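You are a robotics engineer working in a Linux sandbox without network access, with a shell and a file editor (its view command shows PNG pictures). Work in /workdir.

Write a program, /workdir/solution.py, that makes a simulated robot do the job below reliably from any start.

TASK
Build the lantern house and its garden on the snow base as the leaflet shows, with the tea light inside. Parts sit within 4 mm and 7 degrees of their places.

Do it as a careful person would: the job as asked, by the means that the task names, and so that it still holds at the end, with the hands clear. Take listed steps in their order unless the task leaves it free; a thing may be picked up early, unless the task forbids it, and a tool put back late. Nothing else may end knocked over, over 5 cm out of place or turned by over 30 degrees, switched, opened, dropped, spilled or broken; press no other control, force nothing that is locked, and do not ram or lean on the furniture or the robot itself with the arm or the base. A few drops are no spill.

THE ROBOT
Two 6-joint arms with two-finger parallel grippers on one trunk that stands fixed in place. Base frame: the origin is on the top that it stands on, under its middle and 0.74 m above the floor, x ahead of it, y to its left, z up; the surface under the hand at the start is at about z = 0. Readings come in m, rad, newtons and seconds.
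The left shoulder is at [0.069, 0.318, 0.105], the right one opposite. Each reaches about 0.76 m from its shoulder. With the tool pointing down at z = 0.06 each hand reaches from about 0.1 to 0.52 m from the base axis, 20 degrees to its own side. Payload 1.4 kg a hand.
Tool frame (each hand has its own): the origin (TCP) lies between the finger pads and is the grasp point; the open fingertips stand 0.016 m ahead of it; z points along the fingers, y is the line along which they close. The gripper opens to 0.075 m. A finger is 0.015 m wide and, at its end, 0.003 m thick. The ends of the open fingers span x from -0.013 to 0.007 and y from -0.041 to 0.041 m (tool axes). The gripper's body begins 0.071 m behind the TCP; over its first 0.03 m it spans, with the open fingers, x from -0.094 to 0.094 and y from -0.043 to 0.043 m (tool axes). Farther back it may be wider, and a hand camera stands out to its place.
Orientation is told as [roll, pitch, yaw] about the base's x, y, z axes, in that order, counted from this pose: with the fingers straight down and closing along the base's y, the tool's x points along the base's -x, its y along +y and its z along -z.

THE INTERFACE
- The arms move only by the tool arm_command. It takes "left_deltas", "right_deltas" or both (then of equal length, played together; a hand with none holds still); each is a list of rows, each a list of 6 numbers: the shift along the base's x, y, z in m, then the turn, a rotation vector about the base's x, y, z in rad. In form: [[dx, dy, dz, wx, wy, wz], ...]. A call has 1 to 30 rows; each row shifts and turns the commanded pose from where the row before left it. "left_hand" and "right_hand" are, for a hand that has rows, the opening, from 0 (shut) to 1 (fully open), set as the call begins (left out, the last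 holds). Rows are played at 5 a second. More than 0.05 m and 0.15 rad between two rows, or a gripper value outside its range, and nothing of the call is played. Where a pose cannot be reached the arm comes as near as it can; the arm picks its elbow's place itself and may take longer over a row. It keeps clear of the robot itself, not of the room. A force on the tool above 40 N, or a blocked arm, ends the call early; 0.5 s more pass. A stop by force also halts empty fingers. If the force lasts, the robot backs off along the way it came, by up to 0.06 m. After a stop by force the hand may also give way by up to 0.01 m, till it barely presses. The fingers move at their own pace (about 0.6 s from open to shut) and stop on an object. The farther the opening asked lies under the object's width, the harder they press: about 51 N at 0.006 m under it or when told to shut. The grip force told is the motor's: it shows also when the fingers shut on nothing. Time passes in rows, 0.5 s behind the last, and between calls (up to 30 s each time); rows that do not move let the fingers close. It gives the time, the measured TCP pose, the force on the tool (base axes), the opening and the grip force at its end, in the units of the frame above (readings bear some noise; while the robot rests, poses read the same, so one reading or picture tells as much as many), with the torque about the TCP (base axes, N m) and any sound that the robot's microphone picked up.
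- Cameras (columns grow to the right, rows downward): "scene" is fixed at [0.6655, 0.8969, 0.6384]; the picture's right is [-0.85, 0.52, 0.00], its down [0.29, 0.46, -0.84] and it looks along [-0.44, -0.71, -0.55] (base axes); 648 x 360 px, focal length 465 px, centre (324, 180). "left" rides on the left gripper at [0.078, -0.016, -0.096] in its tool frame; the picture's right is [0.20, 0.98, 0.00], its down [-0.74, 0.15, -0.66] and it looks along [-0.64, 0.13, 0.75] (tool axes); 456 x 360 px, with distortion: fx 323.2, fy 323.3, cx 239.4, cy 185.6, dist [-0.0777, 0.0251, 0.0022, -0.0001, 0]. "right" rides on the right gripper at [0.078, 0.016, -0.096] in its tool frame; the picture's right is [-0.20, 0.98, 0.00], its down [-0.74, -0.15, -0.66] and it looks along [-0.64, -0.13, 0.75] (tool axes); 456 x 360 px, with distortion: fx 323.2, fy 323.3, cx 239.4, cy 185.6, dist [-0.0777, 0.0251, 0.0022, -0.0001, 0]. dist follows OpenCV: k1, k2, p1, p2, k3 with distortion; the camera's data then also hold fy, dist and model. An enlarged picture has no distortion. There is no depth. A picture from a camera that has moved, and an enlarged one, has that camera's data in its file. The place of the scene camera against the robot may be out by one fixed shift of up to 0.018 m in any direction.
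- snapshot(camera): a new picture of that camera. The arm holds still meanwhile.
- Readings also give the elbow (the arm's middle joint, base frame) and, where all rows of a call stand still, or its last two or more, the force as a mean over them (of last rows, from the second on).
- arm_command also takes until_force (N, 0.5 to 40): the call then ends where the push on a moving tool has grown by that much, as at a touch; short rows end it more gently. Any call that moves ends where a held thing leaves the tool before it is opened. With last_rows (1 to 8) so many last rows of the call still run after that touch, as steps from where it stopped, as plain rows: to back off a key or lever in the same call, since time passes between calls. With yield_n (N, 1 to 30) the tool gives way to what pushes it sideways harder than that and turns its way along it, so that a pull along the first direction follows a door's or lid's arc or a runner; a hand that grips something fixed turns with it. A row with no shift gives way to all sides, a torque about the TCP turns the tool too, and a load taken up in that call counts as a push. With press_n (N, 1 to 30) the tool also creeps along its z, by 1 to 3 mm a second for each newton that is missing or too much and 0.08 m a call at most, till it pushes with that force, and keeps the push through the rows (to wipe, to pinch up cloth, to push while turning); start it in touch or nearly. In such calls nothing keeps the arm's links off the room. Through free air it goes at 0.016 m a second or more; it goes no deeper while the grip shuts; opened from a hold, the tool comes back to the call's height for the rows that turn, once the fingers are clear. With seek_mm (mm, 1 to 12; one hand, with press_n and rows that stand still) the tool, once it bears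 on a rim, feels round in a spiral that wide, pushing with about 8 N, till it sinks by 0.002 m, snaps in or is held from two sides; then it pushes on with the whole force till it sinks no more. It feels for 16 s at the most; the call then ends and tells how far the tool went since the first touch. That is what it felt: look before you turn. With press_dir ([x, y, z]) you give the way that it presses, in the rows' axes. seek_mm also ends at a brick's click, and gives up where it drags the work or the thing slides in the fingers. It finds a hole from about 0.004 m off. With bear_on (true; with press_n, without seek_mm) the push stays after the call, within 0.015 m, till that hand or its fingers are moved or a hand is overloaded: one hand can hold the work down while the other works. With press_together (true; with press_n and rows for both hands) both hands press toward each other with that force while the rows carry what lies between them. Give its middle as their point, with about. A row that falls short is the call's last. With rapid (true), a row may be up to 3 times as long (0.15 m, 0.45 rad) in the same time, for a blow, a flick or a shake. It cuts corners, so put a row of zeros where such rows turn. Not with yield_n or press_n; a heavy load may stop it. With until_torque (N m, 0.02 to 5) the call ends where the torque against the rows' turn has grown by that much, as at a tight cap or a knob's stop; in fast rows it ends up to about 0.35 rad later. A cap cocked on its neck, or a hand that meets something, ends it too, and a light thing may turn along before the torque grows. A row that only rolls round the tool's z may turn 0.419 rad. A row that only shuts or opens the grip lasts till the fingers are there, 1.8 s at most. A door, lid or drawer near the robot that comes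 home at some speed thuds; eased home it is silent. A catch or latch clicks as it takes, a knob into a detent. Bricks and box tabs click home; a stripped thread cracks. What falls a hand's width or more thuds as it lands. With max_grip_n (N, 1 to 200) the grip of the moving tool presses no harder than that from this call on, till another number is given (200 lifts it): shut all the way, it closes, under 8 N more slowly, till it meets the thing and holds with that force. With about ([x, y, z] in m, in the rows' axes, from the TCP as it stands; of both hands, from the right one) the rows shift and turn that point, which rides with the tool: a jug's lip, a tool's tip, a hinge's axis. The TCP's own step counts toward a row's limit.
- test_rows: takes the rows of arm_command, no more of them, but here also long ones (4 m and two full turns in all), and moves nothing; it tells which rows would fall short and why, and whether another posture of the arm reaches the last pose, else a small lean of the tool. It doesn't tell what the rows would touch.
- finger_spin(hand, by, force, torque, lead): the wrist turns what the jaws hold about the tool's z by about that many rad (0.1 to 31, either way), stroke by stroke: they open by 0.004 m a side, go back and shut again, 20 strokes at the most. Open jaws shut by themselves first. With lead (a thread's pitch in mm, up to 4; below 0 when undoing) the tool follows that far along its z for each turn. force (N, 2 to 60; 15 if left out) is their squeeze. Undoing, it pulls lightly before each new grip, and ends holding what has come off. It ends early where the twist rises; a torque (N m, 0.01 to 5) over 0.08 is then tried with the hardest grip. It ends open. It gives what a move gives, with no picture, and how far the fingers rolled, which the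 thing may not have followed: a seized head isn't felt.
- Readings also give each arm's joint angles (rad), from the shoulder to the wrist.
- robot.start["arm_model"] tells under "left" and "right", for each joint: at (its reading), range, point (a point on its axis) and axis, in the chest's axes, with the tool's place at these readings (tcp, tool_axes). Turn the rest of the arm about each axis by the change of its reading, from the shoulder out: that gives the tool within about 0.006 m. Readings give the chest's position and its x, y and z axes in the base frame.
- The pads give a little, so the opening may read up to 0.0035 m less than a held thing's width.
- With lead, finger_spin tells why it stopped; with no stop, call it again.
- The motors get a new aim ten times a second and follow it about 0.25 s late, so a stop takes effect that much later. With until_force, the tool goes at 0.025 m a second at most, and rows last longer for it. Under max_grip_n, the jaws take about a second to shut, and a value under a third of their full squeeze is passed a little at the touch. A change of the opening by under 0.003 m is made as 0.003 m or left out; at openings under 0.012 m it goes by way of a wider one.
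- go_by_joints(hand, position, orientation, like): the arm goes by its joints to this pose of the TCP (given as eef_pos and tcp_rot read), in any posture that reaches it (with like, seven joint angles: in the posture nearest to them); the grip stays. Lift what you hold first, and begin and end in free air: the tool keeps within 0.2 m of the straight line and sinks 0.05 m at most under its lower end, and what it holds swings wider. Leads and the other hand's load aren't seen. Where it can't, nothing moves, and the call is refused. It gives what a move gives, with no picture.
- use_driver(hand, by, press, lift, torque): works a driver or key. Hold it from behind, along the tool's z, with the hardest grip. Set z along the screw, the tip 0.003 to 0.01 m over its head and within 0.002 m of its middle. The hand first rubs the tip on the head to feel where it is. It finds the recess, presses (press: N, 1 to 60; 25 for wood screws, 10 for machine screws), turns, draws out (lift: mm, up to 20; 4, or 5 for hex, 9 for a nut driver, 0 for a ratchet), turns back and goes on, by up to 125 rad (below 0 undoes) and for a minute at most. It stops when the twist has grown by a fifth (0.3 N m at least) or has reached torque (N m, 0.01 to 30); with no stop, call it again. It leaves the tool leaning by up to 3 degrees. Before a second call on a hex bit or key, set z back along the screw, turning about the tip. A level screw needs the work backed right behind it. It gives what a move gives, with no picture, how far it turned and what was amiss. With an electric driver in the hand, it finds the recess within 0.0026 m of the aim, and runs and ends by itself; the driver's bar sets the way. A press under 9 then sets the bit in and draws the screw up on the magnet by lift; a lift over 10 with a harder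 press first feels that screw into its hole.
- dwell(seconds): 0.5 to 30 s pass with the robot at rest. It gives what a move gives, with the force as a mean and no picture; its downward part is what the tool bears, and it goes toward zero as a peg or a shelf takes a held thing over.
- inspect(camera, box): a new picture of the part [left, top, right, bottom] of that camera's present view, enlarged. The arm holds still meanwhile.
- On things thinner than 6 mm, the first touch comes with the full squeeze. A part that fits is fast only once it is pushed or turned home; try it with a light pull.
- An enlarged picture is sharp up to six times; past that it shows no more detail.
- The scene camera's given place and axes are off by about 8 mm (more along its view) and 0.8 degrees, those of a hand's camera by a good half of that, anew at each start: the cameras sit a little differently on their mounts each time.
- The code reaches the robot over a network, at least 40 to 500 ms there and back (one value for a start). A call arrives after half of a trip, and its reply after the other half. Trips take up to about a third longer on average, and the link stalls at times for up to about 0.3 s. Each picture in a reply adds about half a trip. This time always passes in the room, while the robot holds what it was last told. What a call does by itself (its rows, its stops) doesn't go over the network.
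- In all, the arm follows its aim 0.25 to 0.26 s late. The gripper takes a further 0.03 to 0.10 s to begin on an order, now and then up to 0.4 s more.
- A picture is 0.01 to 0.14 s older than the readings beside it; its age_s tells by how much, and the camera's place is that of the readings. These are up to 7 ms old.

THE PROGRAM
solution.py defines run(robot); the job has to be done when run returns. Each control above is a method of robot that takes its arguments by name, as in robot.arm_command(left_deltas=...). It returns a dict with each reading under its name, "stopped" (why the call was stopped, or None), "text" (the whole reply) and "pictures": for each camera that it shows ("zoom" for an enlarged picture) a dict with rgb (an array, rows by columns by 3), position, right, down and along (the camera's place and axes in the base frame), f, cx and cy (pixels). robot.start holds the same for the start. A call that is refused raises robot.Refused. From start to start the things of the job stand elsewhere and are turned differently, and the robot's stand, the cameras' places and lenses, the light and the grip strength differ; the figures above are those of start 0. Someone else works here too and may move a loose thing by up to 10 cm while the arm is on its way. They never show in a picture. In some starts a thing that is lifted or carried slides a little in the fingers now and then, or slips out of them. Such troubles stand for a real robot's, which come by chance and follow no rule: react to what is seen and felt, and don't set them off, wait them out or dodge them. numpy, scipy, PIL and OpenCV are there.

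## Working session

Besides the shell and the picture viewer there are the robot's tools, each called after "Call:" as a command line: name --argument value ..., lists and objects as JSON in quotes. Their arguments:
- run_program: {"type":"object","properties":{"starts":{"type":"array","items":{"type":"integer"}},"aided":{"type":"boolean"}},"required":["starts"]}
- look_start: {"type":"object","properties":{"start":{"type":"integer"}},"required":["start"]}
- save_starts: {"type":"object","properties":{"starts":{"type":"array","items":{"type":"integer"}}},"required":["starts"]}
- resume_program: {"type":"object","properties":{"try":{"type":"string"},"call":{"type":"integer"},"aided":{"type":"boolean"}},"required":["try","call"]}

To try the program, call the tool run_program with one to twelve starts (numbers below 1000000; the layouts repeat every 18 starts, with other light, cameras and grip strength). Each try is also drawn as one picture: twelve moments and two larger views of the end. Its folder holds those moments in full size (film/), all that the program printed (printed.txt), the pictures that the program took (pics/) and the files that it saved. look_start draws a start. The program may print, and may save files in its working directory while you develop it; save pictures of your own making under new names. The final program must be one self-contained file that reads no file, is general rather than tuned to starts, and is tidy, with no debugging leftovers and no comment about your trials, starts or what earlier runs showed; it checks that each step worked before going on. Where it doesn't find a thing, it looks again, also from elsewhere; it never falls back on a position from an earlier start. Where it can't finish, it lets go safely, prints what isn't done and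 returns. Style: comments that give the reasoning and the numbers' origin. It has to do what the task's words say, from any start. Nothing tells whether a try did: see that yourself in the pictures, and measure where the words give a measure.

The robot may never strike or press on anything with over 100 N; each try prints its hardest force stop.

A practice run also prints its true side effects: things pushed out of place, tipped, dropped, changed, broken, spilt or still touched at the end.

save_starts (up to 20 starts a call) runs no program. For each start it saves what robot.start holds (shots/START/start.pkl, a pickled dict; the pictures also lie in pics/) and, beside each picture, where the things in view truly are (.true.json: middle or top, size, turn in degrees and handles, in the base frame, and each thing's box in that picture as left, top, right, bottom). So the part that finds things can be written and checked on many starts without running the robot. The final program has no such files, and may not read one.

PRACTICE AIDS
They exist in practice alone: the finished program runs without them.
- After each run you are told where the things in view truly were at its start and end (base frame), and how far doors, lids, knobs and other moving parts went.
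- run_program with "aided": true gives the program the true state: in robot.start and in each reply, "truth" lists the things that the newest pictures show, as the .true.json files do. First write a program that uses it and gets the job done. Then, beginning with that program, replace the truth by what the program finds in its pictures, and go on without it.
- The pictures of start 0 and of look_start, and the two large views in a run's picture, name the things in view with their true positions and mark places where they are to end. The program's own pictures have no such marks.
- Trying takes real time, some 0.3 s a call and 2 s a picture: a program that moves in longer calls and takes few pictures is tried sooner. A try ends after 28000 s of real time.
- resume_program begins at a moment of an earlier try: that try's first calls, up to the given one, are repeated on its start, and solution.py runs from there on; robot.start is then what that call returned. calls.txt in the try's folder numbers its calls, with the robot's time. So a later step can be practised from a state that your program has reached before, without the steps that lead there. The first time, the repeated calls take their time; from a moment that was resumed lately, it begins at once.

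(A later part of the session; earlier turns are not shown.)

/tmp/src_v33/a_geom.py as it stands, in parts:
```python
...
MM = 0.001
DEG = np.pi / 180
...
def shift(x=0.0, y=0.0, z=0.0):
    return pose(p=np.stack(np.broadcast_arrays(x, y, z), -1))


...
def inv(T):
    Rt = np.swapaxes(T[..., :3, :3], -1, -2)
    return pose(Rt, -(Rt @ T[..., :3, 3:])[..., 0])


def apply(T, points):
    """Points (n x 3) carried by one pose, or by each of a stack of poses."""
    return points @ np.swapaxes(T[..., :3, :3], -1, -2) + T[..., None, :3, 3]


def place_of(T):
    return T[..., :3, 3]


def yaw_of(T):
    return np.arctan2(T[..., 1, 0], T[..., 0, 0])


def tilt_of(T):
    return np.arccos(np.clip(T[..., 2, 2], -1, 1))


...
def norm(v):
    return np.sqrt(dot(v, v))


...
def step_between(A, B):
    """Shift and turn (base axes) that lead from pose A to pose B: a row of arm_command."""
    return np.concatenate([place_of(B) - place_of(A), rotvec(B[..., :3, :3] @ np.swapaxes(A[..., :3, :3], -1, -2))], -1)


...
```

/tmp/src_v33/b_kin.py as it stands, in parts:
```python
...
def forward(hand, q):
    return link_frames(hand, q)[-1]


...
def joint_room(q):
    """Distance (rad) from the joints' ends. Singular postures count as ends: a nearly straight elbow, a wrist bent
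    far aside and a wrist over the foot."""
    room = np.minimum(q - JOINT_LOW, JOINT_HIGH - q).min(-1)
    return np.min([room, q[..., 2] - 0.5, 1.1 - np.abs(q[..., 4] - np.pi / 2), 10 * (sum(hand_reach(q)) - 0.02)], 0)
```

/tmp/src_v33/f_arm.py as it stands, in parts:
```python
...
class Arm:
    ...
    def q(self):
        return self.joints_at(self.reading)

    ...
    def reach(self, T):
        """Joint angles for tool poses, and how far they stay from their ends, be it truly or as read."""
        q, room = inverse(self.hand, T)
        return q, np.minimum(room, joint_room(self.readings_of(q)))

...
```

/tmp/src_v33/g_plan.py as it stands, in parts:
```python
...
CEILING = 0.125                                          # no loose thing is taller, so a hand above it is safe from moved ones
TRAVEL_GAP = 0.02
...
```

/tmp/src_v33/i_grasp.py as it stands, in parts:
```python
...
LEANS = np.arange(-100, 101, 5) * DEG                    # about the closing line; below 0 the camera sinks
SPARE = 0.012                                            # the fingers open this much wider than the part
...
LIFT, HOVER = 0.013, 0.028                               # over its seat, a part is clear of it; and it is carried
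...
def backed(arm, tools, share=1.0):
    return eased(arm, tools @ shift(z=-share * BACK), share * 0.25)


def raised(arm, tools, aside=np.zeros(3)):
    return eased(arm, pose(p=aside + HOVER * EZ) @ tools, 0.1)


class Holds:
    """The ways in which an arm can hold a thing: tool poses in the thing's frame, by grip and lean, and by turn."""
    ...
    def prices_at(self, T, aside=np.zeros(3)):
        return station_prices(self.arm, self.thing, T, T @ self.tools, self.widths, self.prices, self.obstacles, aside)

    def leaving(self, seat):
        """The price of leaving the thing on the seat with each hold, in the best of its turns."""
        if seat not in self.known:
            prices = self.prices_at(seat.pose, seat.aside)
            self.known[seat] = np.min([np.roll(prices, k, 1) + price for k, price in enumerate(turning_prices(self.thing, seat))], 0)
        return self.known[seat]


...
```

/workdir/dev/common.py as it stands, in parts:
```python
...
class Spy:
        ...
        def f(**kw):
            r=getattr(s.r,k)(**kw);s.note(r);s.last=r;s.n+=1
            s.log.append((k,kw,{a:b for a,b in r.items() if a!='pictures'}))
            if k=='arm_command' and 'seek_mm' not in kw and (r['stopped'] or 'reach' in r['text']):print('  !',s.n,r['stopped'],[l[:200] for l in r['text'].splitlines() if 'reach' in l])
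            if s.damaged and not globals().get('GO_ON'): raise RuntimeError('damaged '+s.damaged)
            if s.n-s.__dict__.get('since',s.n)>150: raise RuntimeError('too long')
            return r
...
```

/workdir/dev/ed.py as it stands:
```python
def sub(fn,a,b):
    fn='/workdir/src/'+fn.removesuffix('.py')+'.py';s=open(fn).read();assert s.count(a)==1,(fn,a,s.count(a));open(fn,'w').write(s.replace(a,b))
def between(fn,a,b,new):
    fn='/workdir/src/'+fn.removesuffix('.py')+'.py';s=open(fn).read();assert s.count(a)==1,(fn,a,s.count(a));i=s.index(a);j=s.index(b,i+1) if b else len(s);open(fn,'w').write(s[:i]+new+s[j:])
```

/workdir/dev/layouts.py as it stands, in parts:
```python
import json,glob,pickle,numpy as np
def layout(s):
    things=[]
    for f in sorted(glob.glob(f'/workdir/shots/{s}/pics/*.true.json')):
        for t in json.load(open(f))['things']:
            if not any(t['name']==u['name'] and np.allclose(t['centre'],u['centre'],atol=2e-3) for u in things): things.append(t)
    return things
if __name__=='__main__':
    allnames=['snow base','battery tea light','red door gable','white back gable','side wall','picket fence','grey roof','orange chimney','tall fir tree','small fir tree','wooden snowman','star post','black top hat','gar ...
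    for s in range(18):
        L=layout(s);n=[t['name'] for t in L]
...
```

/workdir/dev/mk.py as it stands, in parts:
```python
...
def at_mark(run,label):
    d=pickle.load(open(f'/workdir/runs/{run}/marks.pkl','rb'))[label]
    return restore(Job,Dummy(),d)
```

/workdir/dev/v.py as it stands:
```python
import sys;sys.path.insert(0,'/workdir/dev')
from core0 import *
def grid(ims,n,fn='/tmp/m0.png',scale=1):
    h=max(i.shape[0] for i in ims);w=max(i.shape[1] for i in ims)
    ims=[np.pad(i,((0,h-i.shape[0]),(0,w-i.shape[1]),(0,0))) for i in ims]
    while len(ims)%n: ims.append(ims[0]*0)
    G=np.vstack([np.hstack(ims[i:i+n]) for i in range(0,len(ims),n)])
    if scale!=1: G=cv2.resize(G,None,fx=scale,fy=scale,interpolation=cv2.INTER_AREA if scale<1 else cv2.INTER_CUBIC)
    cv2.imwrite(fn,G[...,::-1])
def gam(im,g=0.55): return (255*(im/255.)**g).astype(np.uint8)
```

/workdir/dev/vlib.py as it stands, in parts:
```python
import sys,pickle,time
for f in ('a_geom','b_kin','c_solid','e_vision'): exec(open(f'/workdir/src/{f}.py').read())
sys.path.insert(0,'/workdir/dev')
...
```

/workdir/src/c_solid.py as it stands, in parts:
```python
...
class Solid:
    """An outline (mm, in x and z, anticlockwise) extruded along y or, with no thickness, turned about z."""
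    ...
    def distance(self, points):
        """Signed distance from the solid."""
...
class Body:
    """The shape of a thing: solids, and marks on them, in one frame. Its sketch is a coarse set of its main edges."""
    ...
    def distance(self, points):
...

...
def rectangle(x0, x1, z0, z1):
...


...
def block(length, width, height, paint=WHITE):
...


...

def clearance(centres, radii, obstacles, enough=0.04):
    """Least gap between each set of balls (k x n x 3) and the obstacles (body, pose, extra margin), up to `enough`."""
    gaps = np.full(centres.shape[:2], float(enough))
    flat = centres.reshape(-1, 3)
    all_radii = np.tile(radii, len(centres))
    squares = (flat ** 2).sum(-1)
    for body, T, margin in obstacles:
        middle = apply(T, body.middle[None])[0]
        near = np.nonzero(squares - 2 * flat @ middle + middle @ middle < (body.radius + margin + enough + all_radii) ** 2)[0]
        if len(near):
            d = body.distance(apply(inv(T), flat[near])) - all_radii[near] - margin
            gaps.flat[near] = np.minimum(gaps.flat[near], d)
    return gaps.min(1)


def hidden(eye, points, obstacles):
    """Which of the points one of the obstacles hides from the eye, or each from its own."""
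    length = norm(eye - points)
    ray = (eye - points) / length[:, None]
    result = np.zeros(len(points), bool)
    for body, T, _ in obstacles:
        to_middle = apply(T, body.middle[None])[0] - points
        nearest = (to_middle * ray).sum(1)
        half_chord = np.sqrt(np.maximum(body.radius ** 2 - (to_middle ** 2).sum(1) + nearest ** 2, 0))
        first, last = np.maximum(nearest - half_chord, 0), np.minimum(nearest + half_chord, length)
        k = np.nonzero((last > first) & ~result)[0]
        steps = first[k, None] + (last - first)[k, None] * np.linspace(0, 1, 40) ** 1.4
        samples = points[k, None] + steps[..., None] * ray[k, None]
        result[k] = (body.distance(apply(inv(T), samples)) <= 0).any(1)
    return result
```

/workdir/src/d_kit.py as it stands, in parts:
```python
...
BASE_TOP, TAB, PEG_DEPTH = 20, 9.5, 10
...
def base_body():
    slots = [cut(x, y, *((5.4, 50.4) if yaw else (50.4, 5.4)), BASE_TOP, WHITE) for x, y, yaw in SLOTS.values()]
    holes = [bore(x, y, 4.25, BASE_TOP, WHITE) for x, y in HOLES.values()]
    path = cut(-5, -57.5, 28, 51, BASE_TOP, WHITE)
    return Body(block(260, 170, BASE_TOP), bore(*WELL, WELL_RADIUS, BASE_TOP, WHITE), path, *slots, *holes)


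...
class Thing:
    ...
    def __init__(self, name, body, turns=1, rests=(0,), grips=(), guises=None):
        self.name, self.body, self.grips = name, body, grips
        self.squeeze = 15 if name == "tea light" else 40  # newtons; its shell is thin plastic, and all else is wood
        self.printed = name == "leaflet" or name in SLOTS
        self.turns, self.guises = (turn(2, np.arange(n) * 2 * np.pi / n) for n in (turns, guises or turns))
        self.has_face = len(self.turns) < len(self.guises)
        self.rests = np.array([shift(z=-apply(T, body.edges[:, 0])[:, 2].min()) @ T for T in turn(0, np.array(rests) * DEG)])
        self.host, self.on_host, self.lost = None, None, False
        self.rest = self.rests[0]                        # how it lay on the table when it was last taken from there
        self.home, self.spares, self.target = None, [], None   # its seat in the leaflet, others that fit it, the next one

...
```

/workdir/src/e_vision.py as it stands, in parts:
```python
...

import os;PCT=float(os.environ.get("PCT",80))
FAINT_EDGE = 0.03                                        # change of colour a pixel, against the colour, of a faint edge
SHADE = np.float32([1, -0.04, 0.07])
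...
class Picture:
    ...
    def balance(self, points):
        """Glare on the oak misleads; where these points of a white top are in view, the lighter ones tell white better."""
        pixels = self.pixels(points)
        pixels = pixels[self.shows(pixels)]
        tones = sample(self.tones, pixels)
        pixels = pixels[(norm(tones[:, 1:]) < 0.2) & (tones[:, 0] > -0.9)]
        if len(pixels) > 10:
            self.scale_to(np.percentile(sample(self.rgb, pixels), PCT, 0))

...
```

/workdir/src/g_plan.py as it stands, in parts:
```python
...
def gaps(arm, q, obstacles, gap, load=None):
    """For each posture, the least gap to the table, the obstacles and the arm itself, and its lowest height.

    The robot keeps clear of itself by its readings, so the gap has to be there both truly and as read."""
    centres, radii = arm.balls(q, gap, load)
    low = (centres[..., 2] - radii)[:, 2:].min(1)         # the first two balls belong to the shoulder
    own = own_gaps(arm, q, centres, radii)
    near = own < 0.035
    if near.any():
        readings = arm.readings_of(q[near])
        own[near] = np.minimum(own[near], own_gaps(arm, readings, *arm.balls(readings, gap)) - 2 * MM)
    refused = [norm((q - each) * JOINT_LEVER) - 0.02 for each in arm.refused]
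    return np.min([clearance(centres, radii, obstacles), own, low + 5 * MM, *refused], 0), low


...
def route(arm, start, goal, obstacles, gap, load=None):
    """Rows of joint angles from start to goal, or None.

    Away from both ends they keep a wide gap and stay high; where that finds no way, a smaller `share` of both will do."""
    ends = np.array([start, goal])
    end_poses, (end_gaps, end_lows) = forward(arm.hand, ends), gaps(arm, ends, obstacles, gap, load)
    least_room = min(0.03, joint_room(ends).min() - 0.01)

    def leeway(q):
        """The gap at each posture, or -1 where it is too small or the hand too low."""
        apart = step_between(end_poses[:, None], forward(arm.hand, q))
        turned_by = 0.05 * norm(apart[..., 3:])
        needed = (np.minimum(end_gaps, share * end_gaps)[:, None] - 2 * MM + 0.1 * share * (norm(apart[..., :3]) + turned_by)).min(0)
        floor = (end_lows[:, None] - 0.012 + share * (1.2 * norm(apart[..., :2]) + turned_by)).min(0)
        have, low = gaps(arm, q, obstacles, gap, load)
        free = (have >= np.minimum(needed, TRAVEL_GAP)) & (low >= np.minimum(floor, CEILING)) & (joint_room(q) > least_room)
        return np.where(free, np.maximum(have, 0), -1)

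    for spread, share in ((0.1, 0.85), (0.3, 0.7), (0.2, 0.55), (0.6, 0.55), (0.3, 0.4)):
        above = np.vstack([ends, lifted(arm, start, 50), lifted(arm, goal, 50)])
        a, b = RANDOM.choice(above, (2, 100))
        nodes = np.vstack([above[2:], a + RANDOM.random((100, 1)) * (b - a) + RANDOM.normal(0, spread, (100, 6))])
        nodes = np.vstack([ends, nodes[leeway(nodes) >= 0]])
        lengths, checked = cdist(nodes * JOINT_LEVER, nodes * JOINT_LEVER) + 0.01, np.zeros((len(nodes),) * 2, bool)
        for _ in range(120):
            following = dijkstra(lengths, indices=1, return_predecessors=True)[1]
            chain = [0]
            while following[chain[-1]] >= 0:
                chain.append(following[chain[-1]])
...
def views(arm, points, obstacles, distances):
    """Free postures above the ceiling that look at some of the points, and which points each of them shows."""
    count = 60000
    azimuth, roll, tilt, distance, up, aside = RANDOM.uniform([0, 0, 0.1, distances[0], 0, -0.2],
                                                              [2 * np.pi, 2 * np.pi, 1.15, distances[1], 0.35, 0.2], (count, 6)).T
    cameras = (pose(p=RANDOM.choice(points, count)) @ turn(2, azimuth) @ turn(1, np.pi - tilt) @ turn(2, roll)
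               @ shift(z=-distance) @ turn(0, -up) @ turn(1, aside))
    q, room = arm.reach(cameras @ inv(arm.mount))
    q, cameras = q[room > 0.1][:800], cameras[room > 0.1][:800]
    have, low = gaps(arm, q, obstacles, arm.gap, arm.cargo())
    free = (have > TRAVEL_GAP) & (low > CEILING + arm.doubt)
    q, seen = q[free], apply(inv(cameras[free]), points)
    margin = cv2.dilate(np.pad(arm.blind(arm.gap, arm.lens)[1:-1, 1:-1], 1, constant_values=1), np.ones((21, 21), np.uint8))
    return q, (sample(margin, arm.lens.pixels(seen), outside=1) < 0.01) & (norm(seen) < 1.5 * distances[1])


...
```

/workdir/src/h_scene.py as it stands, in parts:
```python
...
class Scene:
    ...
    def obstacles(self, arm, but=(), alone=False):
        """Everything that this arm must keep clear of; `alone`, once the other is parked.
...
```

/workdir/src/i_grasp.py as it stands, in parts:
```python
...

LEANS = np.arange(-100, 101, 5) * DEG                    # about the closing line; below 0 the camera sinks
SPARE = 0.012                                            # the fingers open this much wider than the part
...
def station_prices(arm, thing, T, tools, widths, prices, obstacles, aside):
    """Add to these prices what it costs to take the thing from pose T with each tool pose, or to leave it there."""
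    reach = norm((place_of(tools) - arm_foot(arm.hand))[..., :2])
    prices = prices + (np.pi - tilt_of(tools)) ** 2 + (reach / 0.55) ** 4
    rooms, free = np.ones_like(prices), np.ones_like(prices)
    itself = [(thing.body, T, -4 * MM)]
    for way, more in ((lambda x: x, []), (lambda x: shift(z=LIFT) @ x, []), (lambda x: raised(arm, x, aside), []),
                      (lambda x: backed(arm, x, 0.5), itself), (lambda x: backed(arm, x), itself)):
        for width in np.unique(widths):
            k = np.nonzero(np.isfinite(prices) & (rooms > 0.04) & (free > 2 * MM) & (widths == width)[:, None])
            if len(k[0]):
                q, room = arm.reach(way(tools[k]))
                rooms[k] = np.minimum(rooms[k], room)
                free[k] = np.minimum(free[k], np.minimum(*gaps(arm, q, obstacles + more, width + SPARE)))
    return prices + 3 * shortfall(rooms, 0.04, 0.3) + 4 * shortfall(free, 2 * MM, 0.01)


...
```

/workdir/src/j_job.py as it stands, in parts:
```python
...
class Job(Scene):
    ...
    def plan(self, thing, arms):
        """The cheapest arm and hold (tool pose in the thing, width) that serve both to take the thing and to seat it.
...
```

```bash
cd /workdir && cat dev/ed.py dev/mk.py dev/dry.py dev/x5.py dev/sum.py dev/blob.py dev/sb.py dev/lg.py dev/tr.py dev/sh2.py dev/build.sh
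```

```text
def sub(fn,a,b):
    fn='/workdir/src/'+fn.removesuffix('.py')+'.py';s=open(fn).read();assert s.count(a)==1,(fn,a,s.count(a));open(fn,'w').write(s.replace(a,b))
def between(fn,a,b,new):
    fn='/workdir/src/'+fn.removesuffix('.py')+'.py';s=open(fn).read();assert s.count(a)==1,(fn,a,s.count(a));i=s.index(a);j=s.index(b,i+1) if b else len(s);open(fn,'w').write(s[:i]+new+s[j:])
# restore a Job from a mark, with a robot that only follows commands
from lib import *
exec(open('/workdir/dev/common.py').read())
class Dummy:
    n=0;truth={}
def at_mark(run,label):
    d=pickle.load(open(f'/workdir/runs/{run}/marks.pkl','rb'))[label]
    return restore(Job,Dummy(),d)
# whole motion logic on a kinematic stand-in with true poses
from t7 import *
import io,contextlib,re
mark=lambda sc,l: print('#',l) if l in sc.things else 0
import lib;lib.mark=mark
Fake.judge=lambda *a:0
def look(self,arm,*w): self.shots.append(type('S',(),dict(arm=arm))());return True
Scene.look=look;Job.sight=lambda s,t,shot,*a: shot or (_ for _ in ()).throw(Trouble('no view of '+t.name));Job.sight_face=lambda s,t:0
Seating.sight=lambda s,*a:True;Seating.may_be_home=lambda *a:True
def down(s): s.arm.follow([s.tool(s.bottom)]);return True
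Seating.insert=Seating.lay=down;Arm.holds=lambda s,w:True
_sg=Arm.set_gap
def sg(s,g,rows=2,**o): _sg(s,max(g,0.005),rows)
Arm.set_gap=sg
_r=lib.route;fails=[0,0]
def rt(*a):
    t=time.time();r=_r(*a);fails[r is None]+=1
    if r is None: print('noroute')
    if r is None or time.time()-t>1.5: pickle.dump((a[0].hand,a[0].errors,a[1:]),open(f'/tmp/noroute_{n}_{sum(fails)}.pkl','wb'))
    return r
lib.route=rt
for n in [int(x) for x in sys.argv[1:]] or range(18):
    sc=true_scene(n);sc.__class__=Job;sc.parts=[t for t in sc.things.values() if t.grips];sc.undone=list(sc.parts);Job.strays=lambda s:[];sc.robot=sc.arms[0].robot;t0=time.time();fails[:]=0,0
    for a in sc.arms: a.command=a.reading;sc.robot.T[a.hand]=a.reading
    for a in sc.arms: a.set_gap(0.075)
    for t in sc.things.values():
        if t.name in SLOTS and t.name!='star': t.put(sc.things['rack'],t.pose)
    f=io.StringIO()
    with contextlib.redirect_stdout(f):
        try: sc.build()
        except Trouble as e: print('TROUBLE',e)
    txt=f.getvalue();open(f'/tmp/dry_{n}.txt','w').write(txt);out=[]
    for sec in txt.split('# ')[1:]:
        name=sec.split('\n')[0];w=re.findall(r'watch (\d+) [\d.]+ ([\d.]+) ([\d.]+) \[(.*)\] (\S+)',sec);notes=[l for l in sec.split('\n') if 'trying' in l or 'TROUBLE' in l or l=='noroute']
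        if not w: notes.append('NOWATCH')
        notes+=[f'w {x[1]} d{x[2]} cos{x[4]}' for x in w if float(x[1])<0.6 or abs(float(x[4]))>0.7]
        if sec.count('sits')>1: notes.append(f'x{sec.count("sits")}')
        if notes: out.append(name+': '+', '.join(notes)+';')
    print(n,'rows',sc.robot.rows,fails,round(time.time()-t0),*out,flush=True)
from mk import *
sc=at_mark('033_start20','fence');f=sc.things['fence']
for a in sc.arms:
  obs=sc.obstacles(a,[f],alone=True);H=Holds(a,f,obs);T=f.home.pose
  print(a.hand,(place_of(T)/MM).round())
  for g in (0,1):
    for k in range(len(H.tools)):
        tool=T@H.tools[k,g];q,room=a.reach(tool)
        if room>-0.1 and np.isfinite(H.prices[k,g]):
            c,r=a.balls(q[None],0.017);cl={n:int(clearance(c,r,[(t.body,t.pose,0)])[0]/MM) for n,t in sc.things.items() if t is not f and t.found};cl={n:v for n,v in cl.items() if v<12}
            rq=a.readings_of(q[None]);cam=place_of(forward(a.hand,rq[0])@a.nominal_mount)-arm_foot(a.hand)*LEVEL
            if min(cl.values(),default=0)>-6: print(' guise',g,'grip',k//len(LEANS),'lean',round(LEANS[k%len(LEANS)]/DEG),'room',room.round(2),q.round(2),'own',int(own_gaps(a,rq,*a.balls(rq,0.017))[0]/MM),'cam',(cam/MM).round(),cl,H.prices_at(T)[k,g].round(1))
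# one line for each part of a run
import sys,re
for d in sys.argv[1:]:
    txt=open(f'/workdir/runs/{d}/printed.txt').read();print('==',d)
    secs=re.split(r'# mark (?!over)',txt)
    print('  survey:',' '.join(l[:60] for l in secs[0].split('\n') if l and not l.startswith(('find','   track'))),'finds',secs[0].count('find '))
    for sec in secs[1:]:
        L=sec.split('\n');plans=[l.split() for l in L if l.startswith('  plan')];true=[l[7:].split(' base')[0] for l in L if 'TRUE' in l]
        odd=[l.strip()[:90] for l in L[1:] if l and not l.startswith(('  ','# ','find')) or 'WATCH' in l or l.startswith('  !') or 'nowatch' in l or 'back' in l]
        print(' %-22s'%L[0],plans and ' '.join(plans[-1][1:]),'| grips',sec.count('  grip'),'dabs',sec.count(' dab '),'wide',sec.count('WIDE'),'|',*true[-1:])
        for o in odd[:8]: print('        ',o)
# blob.py run label -> /tmp/blob.py ; prints the call number
import sys,pickle,zlib,base64
d=pickle.load(open(f'/workdir/runs/{sys.argv[1]}/marks.pkl','rb'))[sys.argv[2]]
open('/tmp/blob.py','w').write('BLOB=%r\n'%base64.b64encode(zlib.compress(pickle.dumps(d))).decode());print('call',d['n'])
# seating benchmark: replay recorded picture pairs through Seating.sight; the truth is where the foot ended up
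from mk import *
import io,contextlib
VERB='-v' in sys.argv;args=[a for a in sys.argv[1:] if a[0]!='-']
RUNS=[a for a in args if a[0].isdigit()] or ['030_start25','030_start21','031_start39','033_start20','033_start23'];ONLY=[a for a in args if not a[0].isdigit()]
REP=1
def shot_of(sc,x):
    rgb,f,c,d,T,bl,hand,q,gap,reading=x[:10];arm=sc.arms[HANDS.index(hand)];arm.reading,arm.gap=reading,gap;C=reading@arm.nominal_mount
    return Shot(arm,dict(rgb=rgb,f=f[0],fy=f[1],cx=c[0],cy=c[1],dist=d,position=C[:3,3],right=C[:3,0],down=C[:3,1],along=C[:3,2]))
stat=dict(n=0,fused=0,wide=0,lost=0);sup=[];allerr=[];allz=[];t0=time.time()
for run in RUNS:
    shots,log,P,E=pickle.load(open(f'/workdir/runs/{run}/out.pkl','rb'));M=pickle.load(open(f'/workdir/runs/{run}/marks.pkl','rb'))
    calls=[i for i,x in enumerate(log,1) if x[0] in('snapshot','inspect')];at=dict(zip(calls,shots))
    for label,m in M.items():
        if not label.startswith('over'): continue
        name=label[5:].rstrip('+')
        if ONLY and not any(o in name for o in ONLY): continue
        end=next((i for i in range(m['n']+1,len(log)+1) if any(k.endswith('_hand') for k in log[i-1][1])),None)
        if end is None: continue
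        pairs=[c for c in calls if m['n']-1<=c<end and c+1 in at and c-1 not in at]
        if not pairs or pairs[0]!=m['n']-1: continue
        home=at[pairs[-1]][9];out=[]
        for rep in range(REP):
            rng=np.random.default_rng(rep+m['n']);sc=restore(Job,Dummy(),copy.deepcopy(m));th=sc.things[name];arm=th.host;Dummy.compare=lambda *a:None
            if not th.target.host: break
            th.on_host=moved(th.on_host,rng.normal(size=6)*np.array([3,0.15,3,0.7,6,0.3] if '-w' in sys.argv else [1.2,0.15,1.2,0.7,0.6,0.3])*np.repeat([MM,DEG],3),np.eye(4))
            root=th.target.host.root;root.pose=stepped(root.pose,rng.normal(size=6)*np.array([6,6,1.5,0.1,0.1,1] if '-w' in sys.argv else [2,2,1,0.1,0.1,0.3])*np.repeat([MM,DEG],3))
            se=Seating(sc,arm,np.eye(4));se.watcher=sc.other(arm);res=[]
            for n,c in enumerate(pairs[:-1][:2]+pairs[-1:]):
                ss={at[k][6]:shot_of(sc,at[k]) for k in(c,c+1)}
                for a in sc.arms: a.look=lambda *w,a=a:ss[a.hand]
                buf=io.StringIO()
                try:
                    with contextlib.redirect_stdout(sys.stdout if VERB else buf): se.sight()
                except Trouble as e: res.append(str(e));stat['lost']+=1;break
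                txt=buf.getvalue();stat['n']+=1;stat['fused']+='fused' in txt;stat['wide']+=txt.count('WIDE');sup+=[float(x) for x in re.findall(r'track . (?:base|rack) \w* ([\d.]+)',txt)]
                arm.reading=home;err=se.foot()-se.bottom
                z=np.sqrt(err@np.linalg.solve(se.spread+(0.4*MM)**2*np.eye(3),err))
                res.append('%-17s z%3.1f'%(' '.join('%.1f'%v for v in err/MM),z))
                if VERB: print('  >',c,res[-1],(np.sqrt(np.linalg.eigvalsh(se.spread))/MM).round(1))
                if n>=1 and norm(err)<0.03: allerr.append(err/MM);allz.append(z)
            if '-q' not in sys.argv or any(len(r)>23 or norm(np.array(r.split()[:2],float))>1.6 for r in res): print('%s %-11s'%(run[-2:],name),' | '.join(res))
e=np.array(allerr);print('poised: rms',np.sqrt((e**2).mean(0)).round(2),'lateral median %.2f max %.2f'%(np.median(norm(e[:,:2])),norm(e[:,:2]).max()),'z median %.1f max %.1f'%(np.median(allz),max(allz)),'time',round(time.time()-t0))
print(stat,'support',np.percentile(sup,[5,25,50]).round(2),'lateral 75/90',np.percentile(norm(e[:,:2]),[75,90]).round(2))
from lib import *
d=sys.argv[1];a,b=int(sys.argv[2]),int(sys.argv[3])
shots,log,P,E=pickle.load(open(f'/workdir/runs/{d}/out.pkl','rb'))
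for i,(k,kw,r) in enumerate(log[a-1:b],a):
    if k!='arm_command': print(i,k);continue
    h=[x for x in HANDS if x+'_deltas' in kw][0];D=np.array(kw[h+'_deltas'])
    print(i,h[0],len(D),(D[:,:3].sum(0)/MM).round(1),{x:y for x,y in kw.items() if 'deltas' not in x},'->',(np.array(r[h+'_eef_pos'])/MM).round(1),r[h+'_wrist_force'],round(r[h+'_finger_gap']/MM,1))
from lib import *
d=sys.argv[1]
shots,log,P,E=pickle.load(open(f'/workdir/runs/{d}/out.pkl','rb'))
last={}
for i,(k,kw,r) in enumerate(log,1):
    for t in r.get('truth',[]):
        n=NAMES.get(t['name'],t['name'])
        if n not in sys.argv[2:]:continue
        v=(t['centre'],t['yaw'],t['tilt'])
        if v not in last.setdefault(n,[]): print(i,k,n,v);last[n].append(v)
from lib import *
# sh2.py run call... : shots at 2x with fits, with occlusion
d=sys.argv[1];shots,log,P,E=pickle.load(open(f'/workdir/runs/{d}/out.pkl','rb'));K=kit();ims=[];Z=1.5 if len(sys.argv)<7 else 1
calls=[i for i,x in enumerate(log,1) if x[0] in('snapshot','inspect')]
for c in sys.argv[2:]:
    x=shots[calls.index(int(c))];p=repic(x);im=cv2.resize(gam(p.rgb,0.75),None,fx=Z,fy=Z,interpolation=cv2.INTER_CUBIC)
    last={n:p.pose@T for n,T,s in x[10]}
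    for n,T in last.items(): overlay(p,K[n].body,T,[(K[m].body,U,0) for m,U in last.items() if m!=n],s=Z,im=im,col=(255,0,255) if n!='base' else (0,0,255))
    cv2.putText(im,c,(4,16),0,0.5,(255,255,0),1);ims.append(im)
grid(ims,2 if Z>1 else 3)
#!/bin/bash
cd /workdir; cat src/*.py "$@" > solution.py; python -c "import ast;ast.parse(open('/workdir/solution.py').read())"; wc -l solution.py
```

```bash
cd /workdir; nproc; free -g
```

```text
2
               total        used        free      shared  buff/cache   available
Mem:               3           0           3           0           0           3
Swap:              0           0           0
```

```bash
cd /workdir/dev && cat lib.py && python - <<'E'
from ed import *
sub('e_vision','import os;PCT=float(os.environ.get("PCT",80))\n','')
sub('e_vision','pixels), PCT, 0)','pixels), 80, 0)')
sub('d_kit','''    return Body(block(260, 170, BASE_TOP), bore''','''    slab = Solid(rectangle(-130, 130, 2.5, BASE_TOP), 170)  # it stands on low feet
    return Body(slab, bore''')
sub('d_kit','[:, 2].min()) @ T for T','[:, 2].min(initial=0)) @ T for T')
between('c_solid','def clearance(','def hidden(','''def clearances(centres, radii, obstacles, enough=0.04):
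    """Least gap between each set of balls (k x n x 3) and each obstacle (body, pose, extra margin), up to `enough`."""
    gaps = np.full((len(centres), len(obstacles)), float(enough))
    flat = centres.reshape(-1, 3)
    all_radii = np.tile(radii, len(centres))
    squares = (flat ** 2).sum(-1)
    for k, (body, T, margin) in enumerate(obstacles):
        middle = apply(T, body.middle[None])[0]
        near = np.nonzero(squares - 2 * flat @ middle + middle @ middle < (body.radius + margin + enough + all_radii) ** 2)[0]
        if len(near):
            np.minimum.at(gaps[:, k], near // len(radii), body.distance(apply(inv(T), flat[near])) - all_radii[near] - margin)
    return gaps


def clearance(*args):
    return clearances(*args).min(1)


''')
sub('g_plan','''    """For each posture, the least gap to the table, the obstacles and the arm itself, and its lowest height.''','''    """For each posture, the gaps to each of the obstacles, the arm itself and the table, and its lowest height.''')
sub('g_plan','return np.min([clearance(centres, radii, obstacles), own, low + 5 * MM, *refused], 0), low','return np.column_stack([clearances(centres, radii, obstacles), own, low + 5 * MM, *refused]), low')
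between('g_plan','    ends = np.array([start, goal])','    for spread, share in','''    ends = np.array([start, goal])
    end_poses, (end_gaps, end_lows) = forward(arm.hand, ends), gaps(arm, ends, obstacles, gap, load)
    end_gaps = np.minimum(end_gaps, np.maximum(end_gaps.min(1, keepdims=True), 4 * MM))[:, None]
    least_room = min(0.03, joint_room(ends).min() - 0.01)

    def leeway(q):
        """The gap at each posture, or -1 where it is too small or the hand too low."""
        apart = step_between(end_poses[:, None], forward(arm.hand, q))
        turned_by = 0.05 * norm(apart[..., 3:])
        gain = 0.1 * share * (norm(apart[..., :3]) + turned_by)[..., None]
        needed = (np.minimum(end_gaps, share * end_gaps) - 2 * MM + gain).min(0)
        floor = (end_lows[:, None] - 0.012 + share * (1.2 * norm(apart[..., :2]) + turned_by)).min(0)
        have, low = gaps(arm, q, obstacles, gap, load)
        free = (have >= np.minimum(needed, TRAVEL_GAP)).all(1) & (low >= np.minimum(floor, CEILING)) & (joint_room(q) > least_room)
        return np.where(free, np.maximum(have.min(1), 0), -1)

''')
sub('g_plan','free = (have > TRAVEL_GAP) & (low','free = (have.min(1) > TRAVEL_GAP) & (low')
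sub('i_grasp','''                free[k] = np.minimum(free[k], np.minimum(*gaps(arm, q, obstacles + more, width + SPARE)))''','''                free[k] = np.minimum(free[k], np.column_stack(gaps(arm, q, obstacles + more, width + SPARE)).min(1))''')
E
grep -n "clearance(" ../src/*.py; python -c "import numpy;print(numpy.__version__)"; export OMP_NUM_THREADS=1; (python sb.py -q 031_start39 033_start20 033_start23 > /tmp/sb1.txt 2>&1 &); sed -n '/mark small tree/,$p' ../runs/033_start23/printed.txt | head -30
```

```text
import sys,pickle,time,glob,os
for _f in sorted(glob.glob('/workdir/src/*.py')): exec(compile(open(_f).read(),_f,'exec'))
sys.path.insert(0,'/workdir/dev')
from v import grid,gam
from layouts import layout
np.set_printoptions(precision=4,suppress=True,linewidth=170)
cam_T=camera_pose
def overlay(pic,body,T,obs=(),s=2,g=0.7,im=None,col=(255,0,255)):
    if im is None: im=cv2.resize(gam(pic.rgb,g),None,fx=s,fy=s,interpolation=cv2.INTER_CUBIC)
    o=Outline(pic,body,T,obs,2);px,cr=o.pixels,o.creases
    for p,c in zip(px,cr): cv2.circle(im,tuple(np.round(((p+.5)*s-.5)*16).astype(int)),12,(0,255,255) if c else col,-1,cv2.LINE_AA,4)
    return im
NAMES={'snow base':'base','battery tea light':'tea light','red door gable':'red gable','white back gable':'white gable','picket fence':'fence','grey roof':'roof','orange chimney':'chimney','tall fir tree':'tall tree','small fir tree':'small tree','wooden snowman':'snowman','star post':'star','black top hat':'hat','garden block':'garden block','wall block':'rack','lantern house leaflet':'leaflet'}
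def true_poses(L):
    P={NAMES[t['name']]:standing(*t['centre'][:2],t['foot_top_z'][0],t['yaw']*DEG) for t in L if t['name'] in NAMES}
    if 'rack' not in P: P['rack']=P['white gable']@spot(0,-105,-6.5)
    for n,y in RACK_SLOTS.items():
        if n not in P: P[n]=P['rack']@spot(0,y,6.5)
    if 'leaflet' not in P: P['leaflet']=standing(0.645,P['base'][1,3],0,-np.pi/2)
    return P
def repic(x):
    rgb,f,c,d,T,bl=x[:6];p=Picture(dict(rgb=rgb,f=f[0],fy=f[1],cx=c[0],cy=c[1],dist=d),pose(rot(rotvec(T[:3,:3])),T[:3,3]));p.blind=bl.astype(np.float32);return p
../src/c_solid.py:217:def clearance(*args):
../src/g_plan.py:25:    return np.minimum(clearance(hand, radii, [(FOOT, foot_pose(arm.hand), 0)]), (norm(upper) - radii).min(1) - 0.05)
../src/h_scene.py:285:        return points[self.within_reach(pose(p=points)) & (clearance(points[:, None], np.zeros(1), taken) > 0.01)]
../src/i_grasp.py:43:            free = clearance(apply(self.tools[k], balls[:, :3]), balls[:, 3], [(thing.body, np.eye(4), 0)])
../src/j_job.py:238:            room = clearance(middles[:, None] + 0.01 * EZ, np.zeros(1), self.obstacles(self.arms[0], [thing]), 0.2) - thing.body.radius
2.3.5
# mark small tree 419 217
no hold on the small tree; trying again
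no hold on the small tree; trying again
no hold on the small tree; trying again
no hold on the small tree; trying again
no hold on the small tree; trying again
no hold on the small tree; trying again
no hold on the small tree; trying again
no hold on the small tree; trying again
no hold on the small tree; trying again
no hold on the small tree; trying again
TROUBLE the small tree does not get into its place
cpu 331 calls 419 pics 139
```

```bash
cd /workdir/dev && export OMP_NUM_THREADS=1; cat > x8.py <<'E'
from mk import *
sc=at_mark('033_start23','small tree');f=sc.things['small tree']
print(f.pose, tilt_of(f.pose)/DEG)
print([ (t['name'],t['centre'],t['yaw'],t['tilt']) for t in sc.robot.truth['small tree']])
for n,t in sc.things.items(): print(n,(place_of(t.pose)/MM).round(),round(yaw_of(t.pose)/DEG))
for a in sc.arms:
  obs=sc.obstacles(a,[f],alone=True);H=Holds(a,f,obs)
  tk=H.prices_at(f.pose);lv=H.leaving(f.home)
  print(a.hand,a.errors.round(3),'take',np.isfinite(tk).sum(),tk.min(),'leave',np.isfinite(lv).sum(),lv.min(),(tk+lv).min())
  for k in range(len(H.tools)):
    if np.isfinite(tk[k]).any() or np.isfinite(lv[k]).any(): print('   grip',k//len(LEANS),'lean',round(LEANS[k%len(LEANS)]/DEG),tk[k].min().round(1),lv[k].min().round(1))
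E
python x8.py
```

```text
[[ 0.9561 -0.061  -0.2867  0.0319]
 [-0.2932 -0.1988 -0.9352  0.1592]
 [ 0.0001  0.9781 -0.2079  0.0202]
 [ 0.      0.      0.      1.    ]] 102.00195489533122
[('small fir tree', [0.035, 0.127, 0.013], 173.0, 102)]
base [320. 184.  -1.] -134
leaflet [574. -35.  11.] -134
rack [450. 414.  -1.] -153
garden block [186. -78.   1.] -125
tea light [335. 177.  12.] -134
left wall [364. 207.   9.] -44
right wall [305. 146.   9.] -44
red gable [305. 206.   9.] -134
white gable [365. 147.   9.] -134
roof [335. 176.  71.] -44
chimney [334. 177. 139.] -44
tall tree [421. 222.   9.] -134
small tree [ 32. 159.  20.] -17
star [ 166. -106.    7.] -125
snowman [ 335. -191.   -1.] 37
fence [398. 517.   6.] -153
hat [182. 227.   1.] 83
left [-0.028 -0.006  0.005  0.067  0.015 -0.003  0.024  0.027  0.005 -0.002  0.015  0.006 -0.002 -0.002] take 0 inf leave 1080 0.7697030231521571 inf
   grip 0 lean -55 inf 4.2
   grip 0 lean -50 inf 3.5
   grip 0 lean -45 inf 3.4
   grip 0 lean -40 inf 3.2
   grip 0 lean -35 inf 3.1
   grip 0 lean -30 inf 2.5
   grip 0 lean -25 inf 2.4
   grip 0 lean -20 inf 1.9
   grip 0 lean -10 inf 2.5
   grip 0 lean -5 inf 1.1
   grip 0 lean 0 inf 0.8
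   grip 0 lean 5 inf 1.1
   grip 0 lean 10 inf 1.0
   grip 0 lean 15 inf 1.4
   grip 0 lean 20 inf 1.4
   grip 0 lean 25 inf 1.9
   grip 0 lean 30 inf 1.9
   grip 0 lean 35 inf 2.0
   grip 0 lean 40 inf 2.1
   grip 0 lean 45 inf 3.1
   grip 1 lean -65 inf 11.9
   grip 1 lean -60 inf 7.8
   grip 1 lean -55 inf 7.6
   grip 1 lean -50 inf 7.4
   grip 1 lean -45 inf 7.2
   grip 1 lean -40 inf 7.1
   grip 1 lean -35 inf 6.9
   grip 1 lean -30 inf 6.8
   grip 1 lean -25 inf 6.7
   grip 1 lean -20 inf 6.6
   grip 1 lean -15 inf 6.5
   grip 1 lean -10 inf 6.4
   grip 1 lean -5 inf 6.3
   grip 1 lean 0 inf 6.5
   grip 1 lean 5 inf 6.5
   grip 1 lean 10 inf 6.3
   grip 1 lean 15 inf 6.3
   grip 1 lean 20 inf 6.3
   grip 1 lean 25 inf 6.4
   grip 1 lean 30 inf 6.4
   grip 1 lean 35 inf 6.5
   grip 1 lean 40 inf 6.6
   grip 1 lean 45 inf 6.7
   grip 1 lean 50 inf 7.1
   grip 1 lean 55 inf 8.2
right [ 0.02  -0.009 -0.011  0.009 -0.021 -0.039  0.034  0.035 -0.002 -0.004  0.    -0.003 -0.003 -0.002] take 0 inf leave 1056 1.6411038309377337 inf
   grip 0 lean -55 inf 4.5
   grip 0 lean -50 inf 3.7
   grip 0 lean -45 inf 3.6
   grip 0 lean -40 inf 3.5
   grip 0 lean -35 inf 3.3
   grip 0 lean -30 inf 2.8
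   grip 0 lean -25 inf 2.7
   grip 0 lean -20 inf 2.2
   grip 0 lean -5 inf 4.2
   grip 0 lean 0 inf 2.3
   grip 0 lean 5 inf 2.0
   grip 0 lean 10 inf 1.6
   grip 0 lean 15 inf 1.8
   grip 0 lean 20 inf 1.7
   grip 0 lean 25 inf 2.2
   grip 0 lean 30 inf 2.2
   grip 0 lean 35 inf 2.3
   grip 0 lean 40 inf 2.6
   grip 0 lean 45 inf 3.2
   grip 1 lean -65 inf 13.3
   grip 1 lean -60 inf 8.5
   grip 1 lean -55 inf 7.7
   grip 1 lean -50 inf 7.6
   grip 1 lean -45 inf 7.4
   grip 1 lean -40 inf 7.3
   grip 1 lean -35 inf 7.1
   grip 1 lean -30 inf 7.0
   grip 1 lean -25 inf 6.9
   grip 1 lean -20 inf 6.8
   grip 1 lean -15 inf 6.7
   grip 1 lean -10 inf 7.6
   grip 1 lean -5 inf 7.5
   grip 1 lean 0 inf 7.2
   grip 1 lean 5 inf 7.1
   grip 1 lean 10 inf 6.8
   grip 1 lean 15 inf 6.8
   grip 1 lean 20 inf 7.0
   grip 1 lean 25 inf 6.9
   grip 1 lean 30 inf 6.8
   grip 1 lean 35 inf 6.9
   grip 1 lean 40 inf 7.0
   grip 1 lean 45 inf 7.1
   grip 1 lean 50 inf 7.4
   grip 1 lean 55 inf 9.0
```

```bash
cd /workdir/dev && export OMP_NUM_THREADS=1; cat > x9.py <<'E'
from mk import *
sc=at_mark('033_start23','small tree');f=sc.things['small tree']
for a in sc.arms:
  obs=sc.obstacles(a,[f],alone=True);H=Holds(a,f,obs);T=f.pose;rows=[]
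  for k in range(len(H.tools)):
    for g in range(24):
      if not np.isfinite(H.prices[k,g]): continue
      tool=T@H.tools[k,g];ws=np.array([tool,shift(z=LIFT)@tool,raised(a,tool),backed(a,tool,.5),backed(a,tool)]);q,room=a.reach(ws)
      if room.min()<-0.1: continue
      G,low=gaps(a,q,obs,H.widths[k]+SPARE)
      rows.append((min(G.min()/MM,low.min()/MM,room.min()*50),k//len(LEANS),round(LEANS[k%len(LEANS)]/DEG),g,room.round(2),(low.min()/MM).round(1),G.min(0).argmin(),(G.min(1)/MM).round(1),q[0].round(2)))
  rows.sort(key=lambda r:-r[0]);print(a.hand,len(obs))
  for r in rows[:12]: print(*r)
E
python x9.py; cat /tmp/dry_5.txt | grep -A8 "small tree"
```

```text
left 26
-0.7952067146533761 0 -100 20 [0.54 0.48 0.41 0.42 0.3 ] -0.8 0 [ 0.3  5.9  8.3 11.4 14.7] [ 2.22 -0.    2.35  0.99  2.05  0.3 ]
-3.561991162598133 0 -100 17 [0.55 0.49 0.43 0.44 0.33] 4.6 0 [-3.6  3.3  5.9  5.5  8.7] [ 1.59 -0.07  2.33  0.98  1.33 -0.24]
-4.868903370438332 1 -100 21 [0.42 0.42 0.36 0.35 0.24] -4.9 27 [ 0.1  5.4  6.8 17.2  3.5] [2.36 0.22 2.26 1.06 2.25 0.47]
-4.931950482229391 0 -100 16 [0.49 0.43 0.36 0.37 0.26] -0.8 0 [-4.9  2.6  8.4  6.2 17.3] [ 1.4   0.06  2.29  1.05  1.12 -0.43]
-5.123315534994803 1 -95 21 [0.41 0.36 0.29 0.29 0.18] -5.1 0 [-2.2 -2.2 -0.3 10.9 -0.5] [2.32 0.3  2.19 1.13 2.22 0.5 ]
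-5.221265587480607 0 -100 15 [0.39 0.33 0.27 0.27 0.16] -5.2 0 [-1.8  0.8  8.9  9.4 24.9] [ 1.25  0.25  2.23  1.15  0.95 -0.62]
-5.224014331458566 0 -100 21 [0.43 0.4  0.34 0.34 0.22] -5.2 27 [-0.2 12.8 12.  17.7  8.3] [2.38 0.17 2.31 1.07 2.24 0.5 ]
-5.4582052284490015 0 -95 21 [0.4  0.35 0.29 0.29 0.17] -5.5 27 [-0.5  6.3 10.2 17.1  4.5] [2.35 0.25 2.25 1.13 2.21 0.52]
-5.668715705181884 0 -90 21 [0.34 0.29 0.23 0.23 0.16] -5.7 0 [-1.  -1.   3.3  8.8  5.7] [2.31 0.33 2.19 1.19 2.18 0.54]
-6.16666721800963 0 -95 20 [0.48 0.43 0.36 0.37 0.26] -1.1 0 [-6.2 -3.1  2.   3.3  5.1] [2.2  0.09 2.29 1.05 2.03 0.31]
-7.766666828344265 0 -85 21 [0.29 0.24 0.18 0.18 0.2 ] -5.9 0 [-7.8 -7.8 -5.4  1.  13. ] [2.28 0.4  2.13 1.25 2.16 0.56]
-7.911460339708626 1 -100 14 [0.25 0.2  0.16 0.15 0.13] -7.9 27 [-2.9 -1.8 -0.5  8.7 23.1] [ 1.18  0.51  2.11  1.28  0.8  -0.79]
right 26
-0.8916583279909209 0 100 4 [0.51 0.47 0.41 0.42 0.33] -0.9 27 [ 4.1 16.9 19.8 23.8 24.9] [1.44 0.76 1.25 1.03 1.07 0.1 ]
-1.3215053517373394 0 95 4 [0.61 0.61 0.58 0.59 0.51] -1.3 27 [ 3.7  7.7 10.9 15.8 28.2] [1.44 0.66 1.41 0.86 1.08 0.14]
-3.1506354422056804 0 100 5 [0.42 0.38 0.32 0.34 0.25] 4.5 7 [-2.4 -3.2 -1.9  1.8 11.6] [1.53 0.78 1.16 1.11 1.33 0.22]
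-5.368053924274271 0 100 3 [0.33 0.33 0.33 0.33 0.32] -5.4 27 [-0.4 12.6 24.6 17.6 35.5] [ 1.37  0.81  1.28  1.    0.8  -0.04]
-5.710123415587866 0 95 3 [0.33 0.33 0.33 0.32 0.32] -5.7 27 [-0.7 12.3 23.8 17.  34.7] [1.36 0.71 1.45 0.81 0.8  0.04]
-5.7499999999999964 0 90 4 [0.62 0.62 0.62 0.61 0.6 ] -1.7 0 [-5.7 -2.2  1.3  6.3 18.6] [1.45 0.58 1.56 0.7  1.09 0.19]
-6.026571663773855 0 90 3 [0.34 0.34 0.34 0.32 0.32] -6.0 0 [-2.4  2.4 14.2 16.2 33.6] [1.36 0.62 1.6  0.63 0.81 0.12]
-6.123767390139576 0 95 7 [0.22 0.16 0.16 0.19 0.15] 4.0 0 [-4.6 -3.5 -0.2 -3.8 -6.1] [1.72 0.9  0.93 1.32 1.86 0.49]
-7.73781347678304 0 100 7 [ 0.04 -0.03  0.14  0.19  0.32] 4.5 7 [-4.2 -7.7  2.9  0.7 -0.5] [1.7  1.03 0.7  1.5  1.82 0.49]
-8.603756534776684 0 100 2 [0.08 0.08 0.08 0.08 0.09] -8.6 27 [-3.6  9.4 24.4  9.3  7.1] [ 1.31  0.91  1.22  1.08  0.55 -0.22]
-8.610863534274412 1 90 2 [0.06 0.06 0.06 0.05 0.04] -8.6 27 [-3.6  9.4 12.5  8.6 20.8] [1.29 0.67 1.69 0.55 0.53 0.03]
-8.79999979585409 1 90 3 [0.34 0.34 0.34 0.32 0.31] -5.7 0 [-8.8 -3.5  9.1 11.4 31.6] [1.36 0.57 1.7  0.58 0.81 0.11]
# small tree
  plan left 21.1 1 -65 
  plan left 21.1 1 -65 
  grip [ 0. -0.  0. -0. -0.  0.] gap 5.0 26.2
  watch 200 0.93 0.92 0.31 [-0.54 -0.84 -0.07] 0.02
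   sits True True [ 0.  0.  0.  0.  0. -0.]
# star
  plan left 3.8 0 -25 
  plan left 3.8 0 -25 
```

View /workdir/shots/5/pics/000_scene.png

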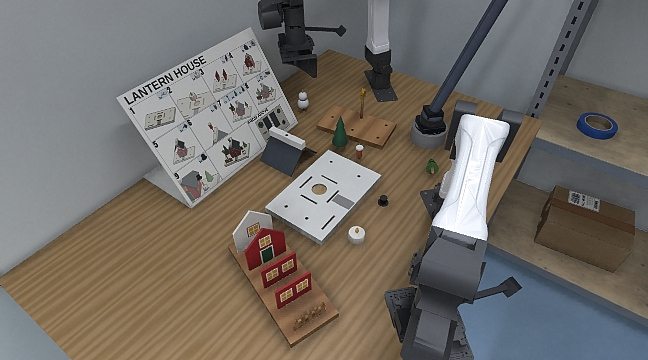

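```bash
cd /workdir/dev && export OMP_NUM_THREADS=1; python - <<'E'
from ed import *
sub('i_grasp','LEANS = np.arange(-100, 101, 5) * DEG ','LEANS = np.arange(-135, 136, 5) * DEG ')
E
cat > x8.py <<'E'
from mk import *
sc=at_mark('033_start23','small tree');f=sc.things['small tree'];f.rest=f.rests[1]
for a in sc.arms:
  obs=sc.obstacles(a,[f],alone=True);H=Holds(a,f,obs)
  tk=H.prices_at(f.pose);lv=H.leaving(f.home)
  print(a.hand,'take',np.isfinite(tk).sum(),tk.min(),'leave',np.isfinite(lv).sum(),lv.min(),(tk+lv).min())
  for k in range(len(H.tools)):
    if np.isfinite(tk[k]).any(): print('   grip',k//len(LEANS),'lean',round(LEANS[k%len(LEANS)]/DEG),tk[k].argmin(),tk[k].min().round(1),lv[k].min().round(1))
t=time.time();print(sc.plan(f,sc.arms),f.target.pose,time.time()-t)
E
python x8.py; cat /tmp/sb1.txt
```

```text
left take 0 inf leave 1080 0.7697030231521571 inf
right take 0 inf leave 1056 1.6411038309377337 infTraceback (most recent call last):
  File "/workdir/dev/x8.py", line 9, in <module>
    t=time.time();print(sc.plan(f,sc.arms),f.target.pose,time.time()-t)
                        ~~~~~~~^^^^^^^^^^^
  File "/workdir/src/j_job.py", line 257, in plan
    raise Trouble(f"no hold on the {thing.name}")
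lib.Trouble: no hold on the small tree
```

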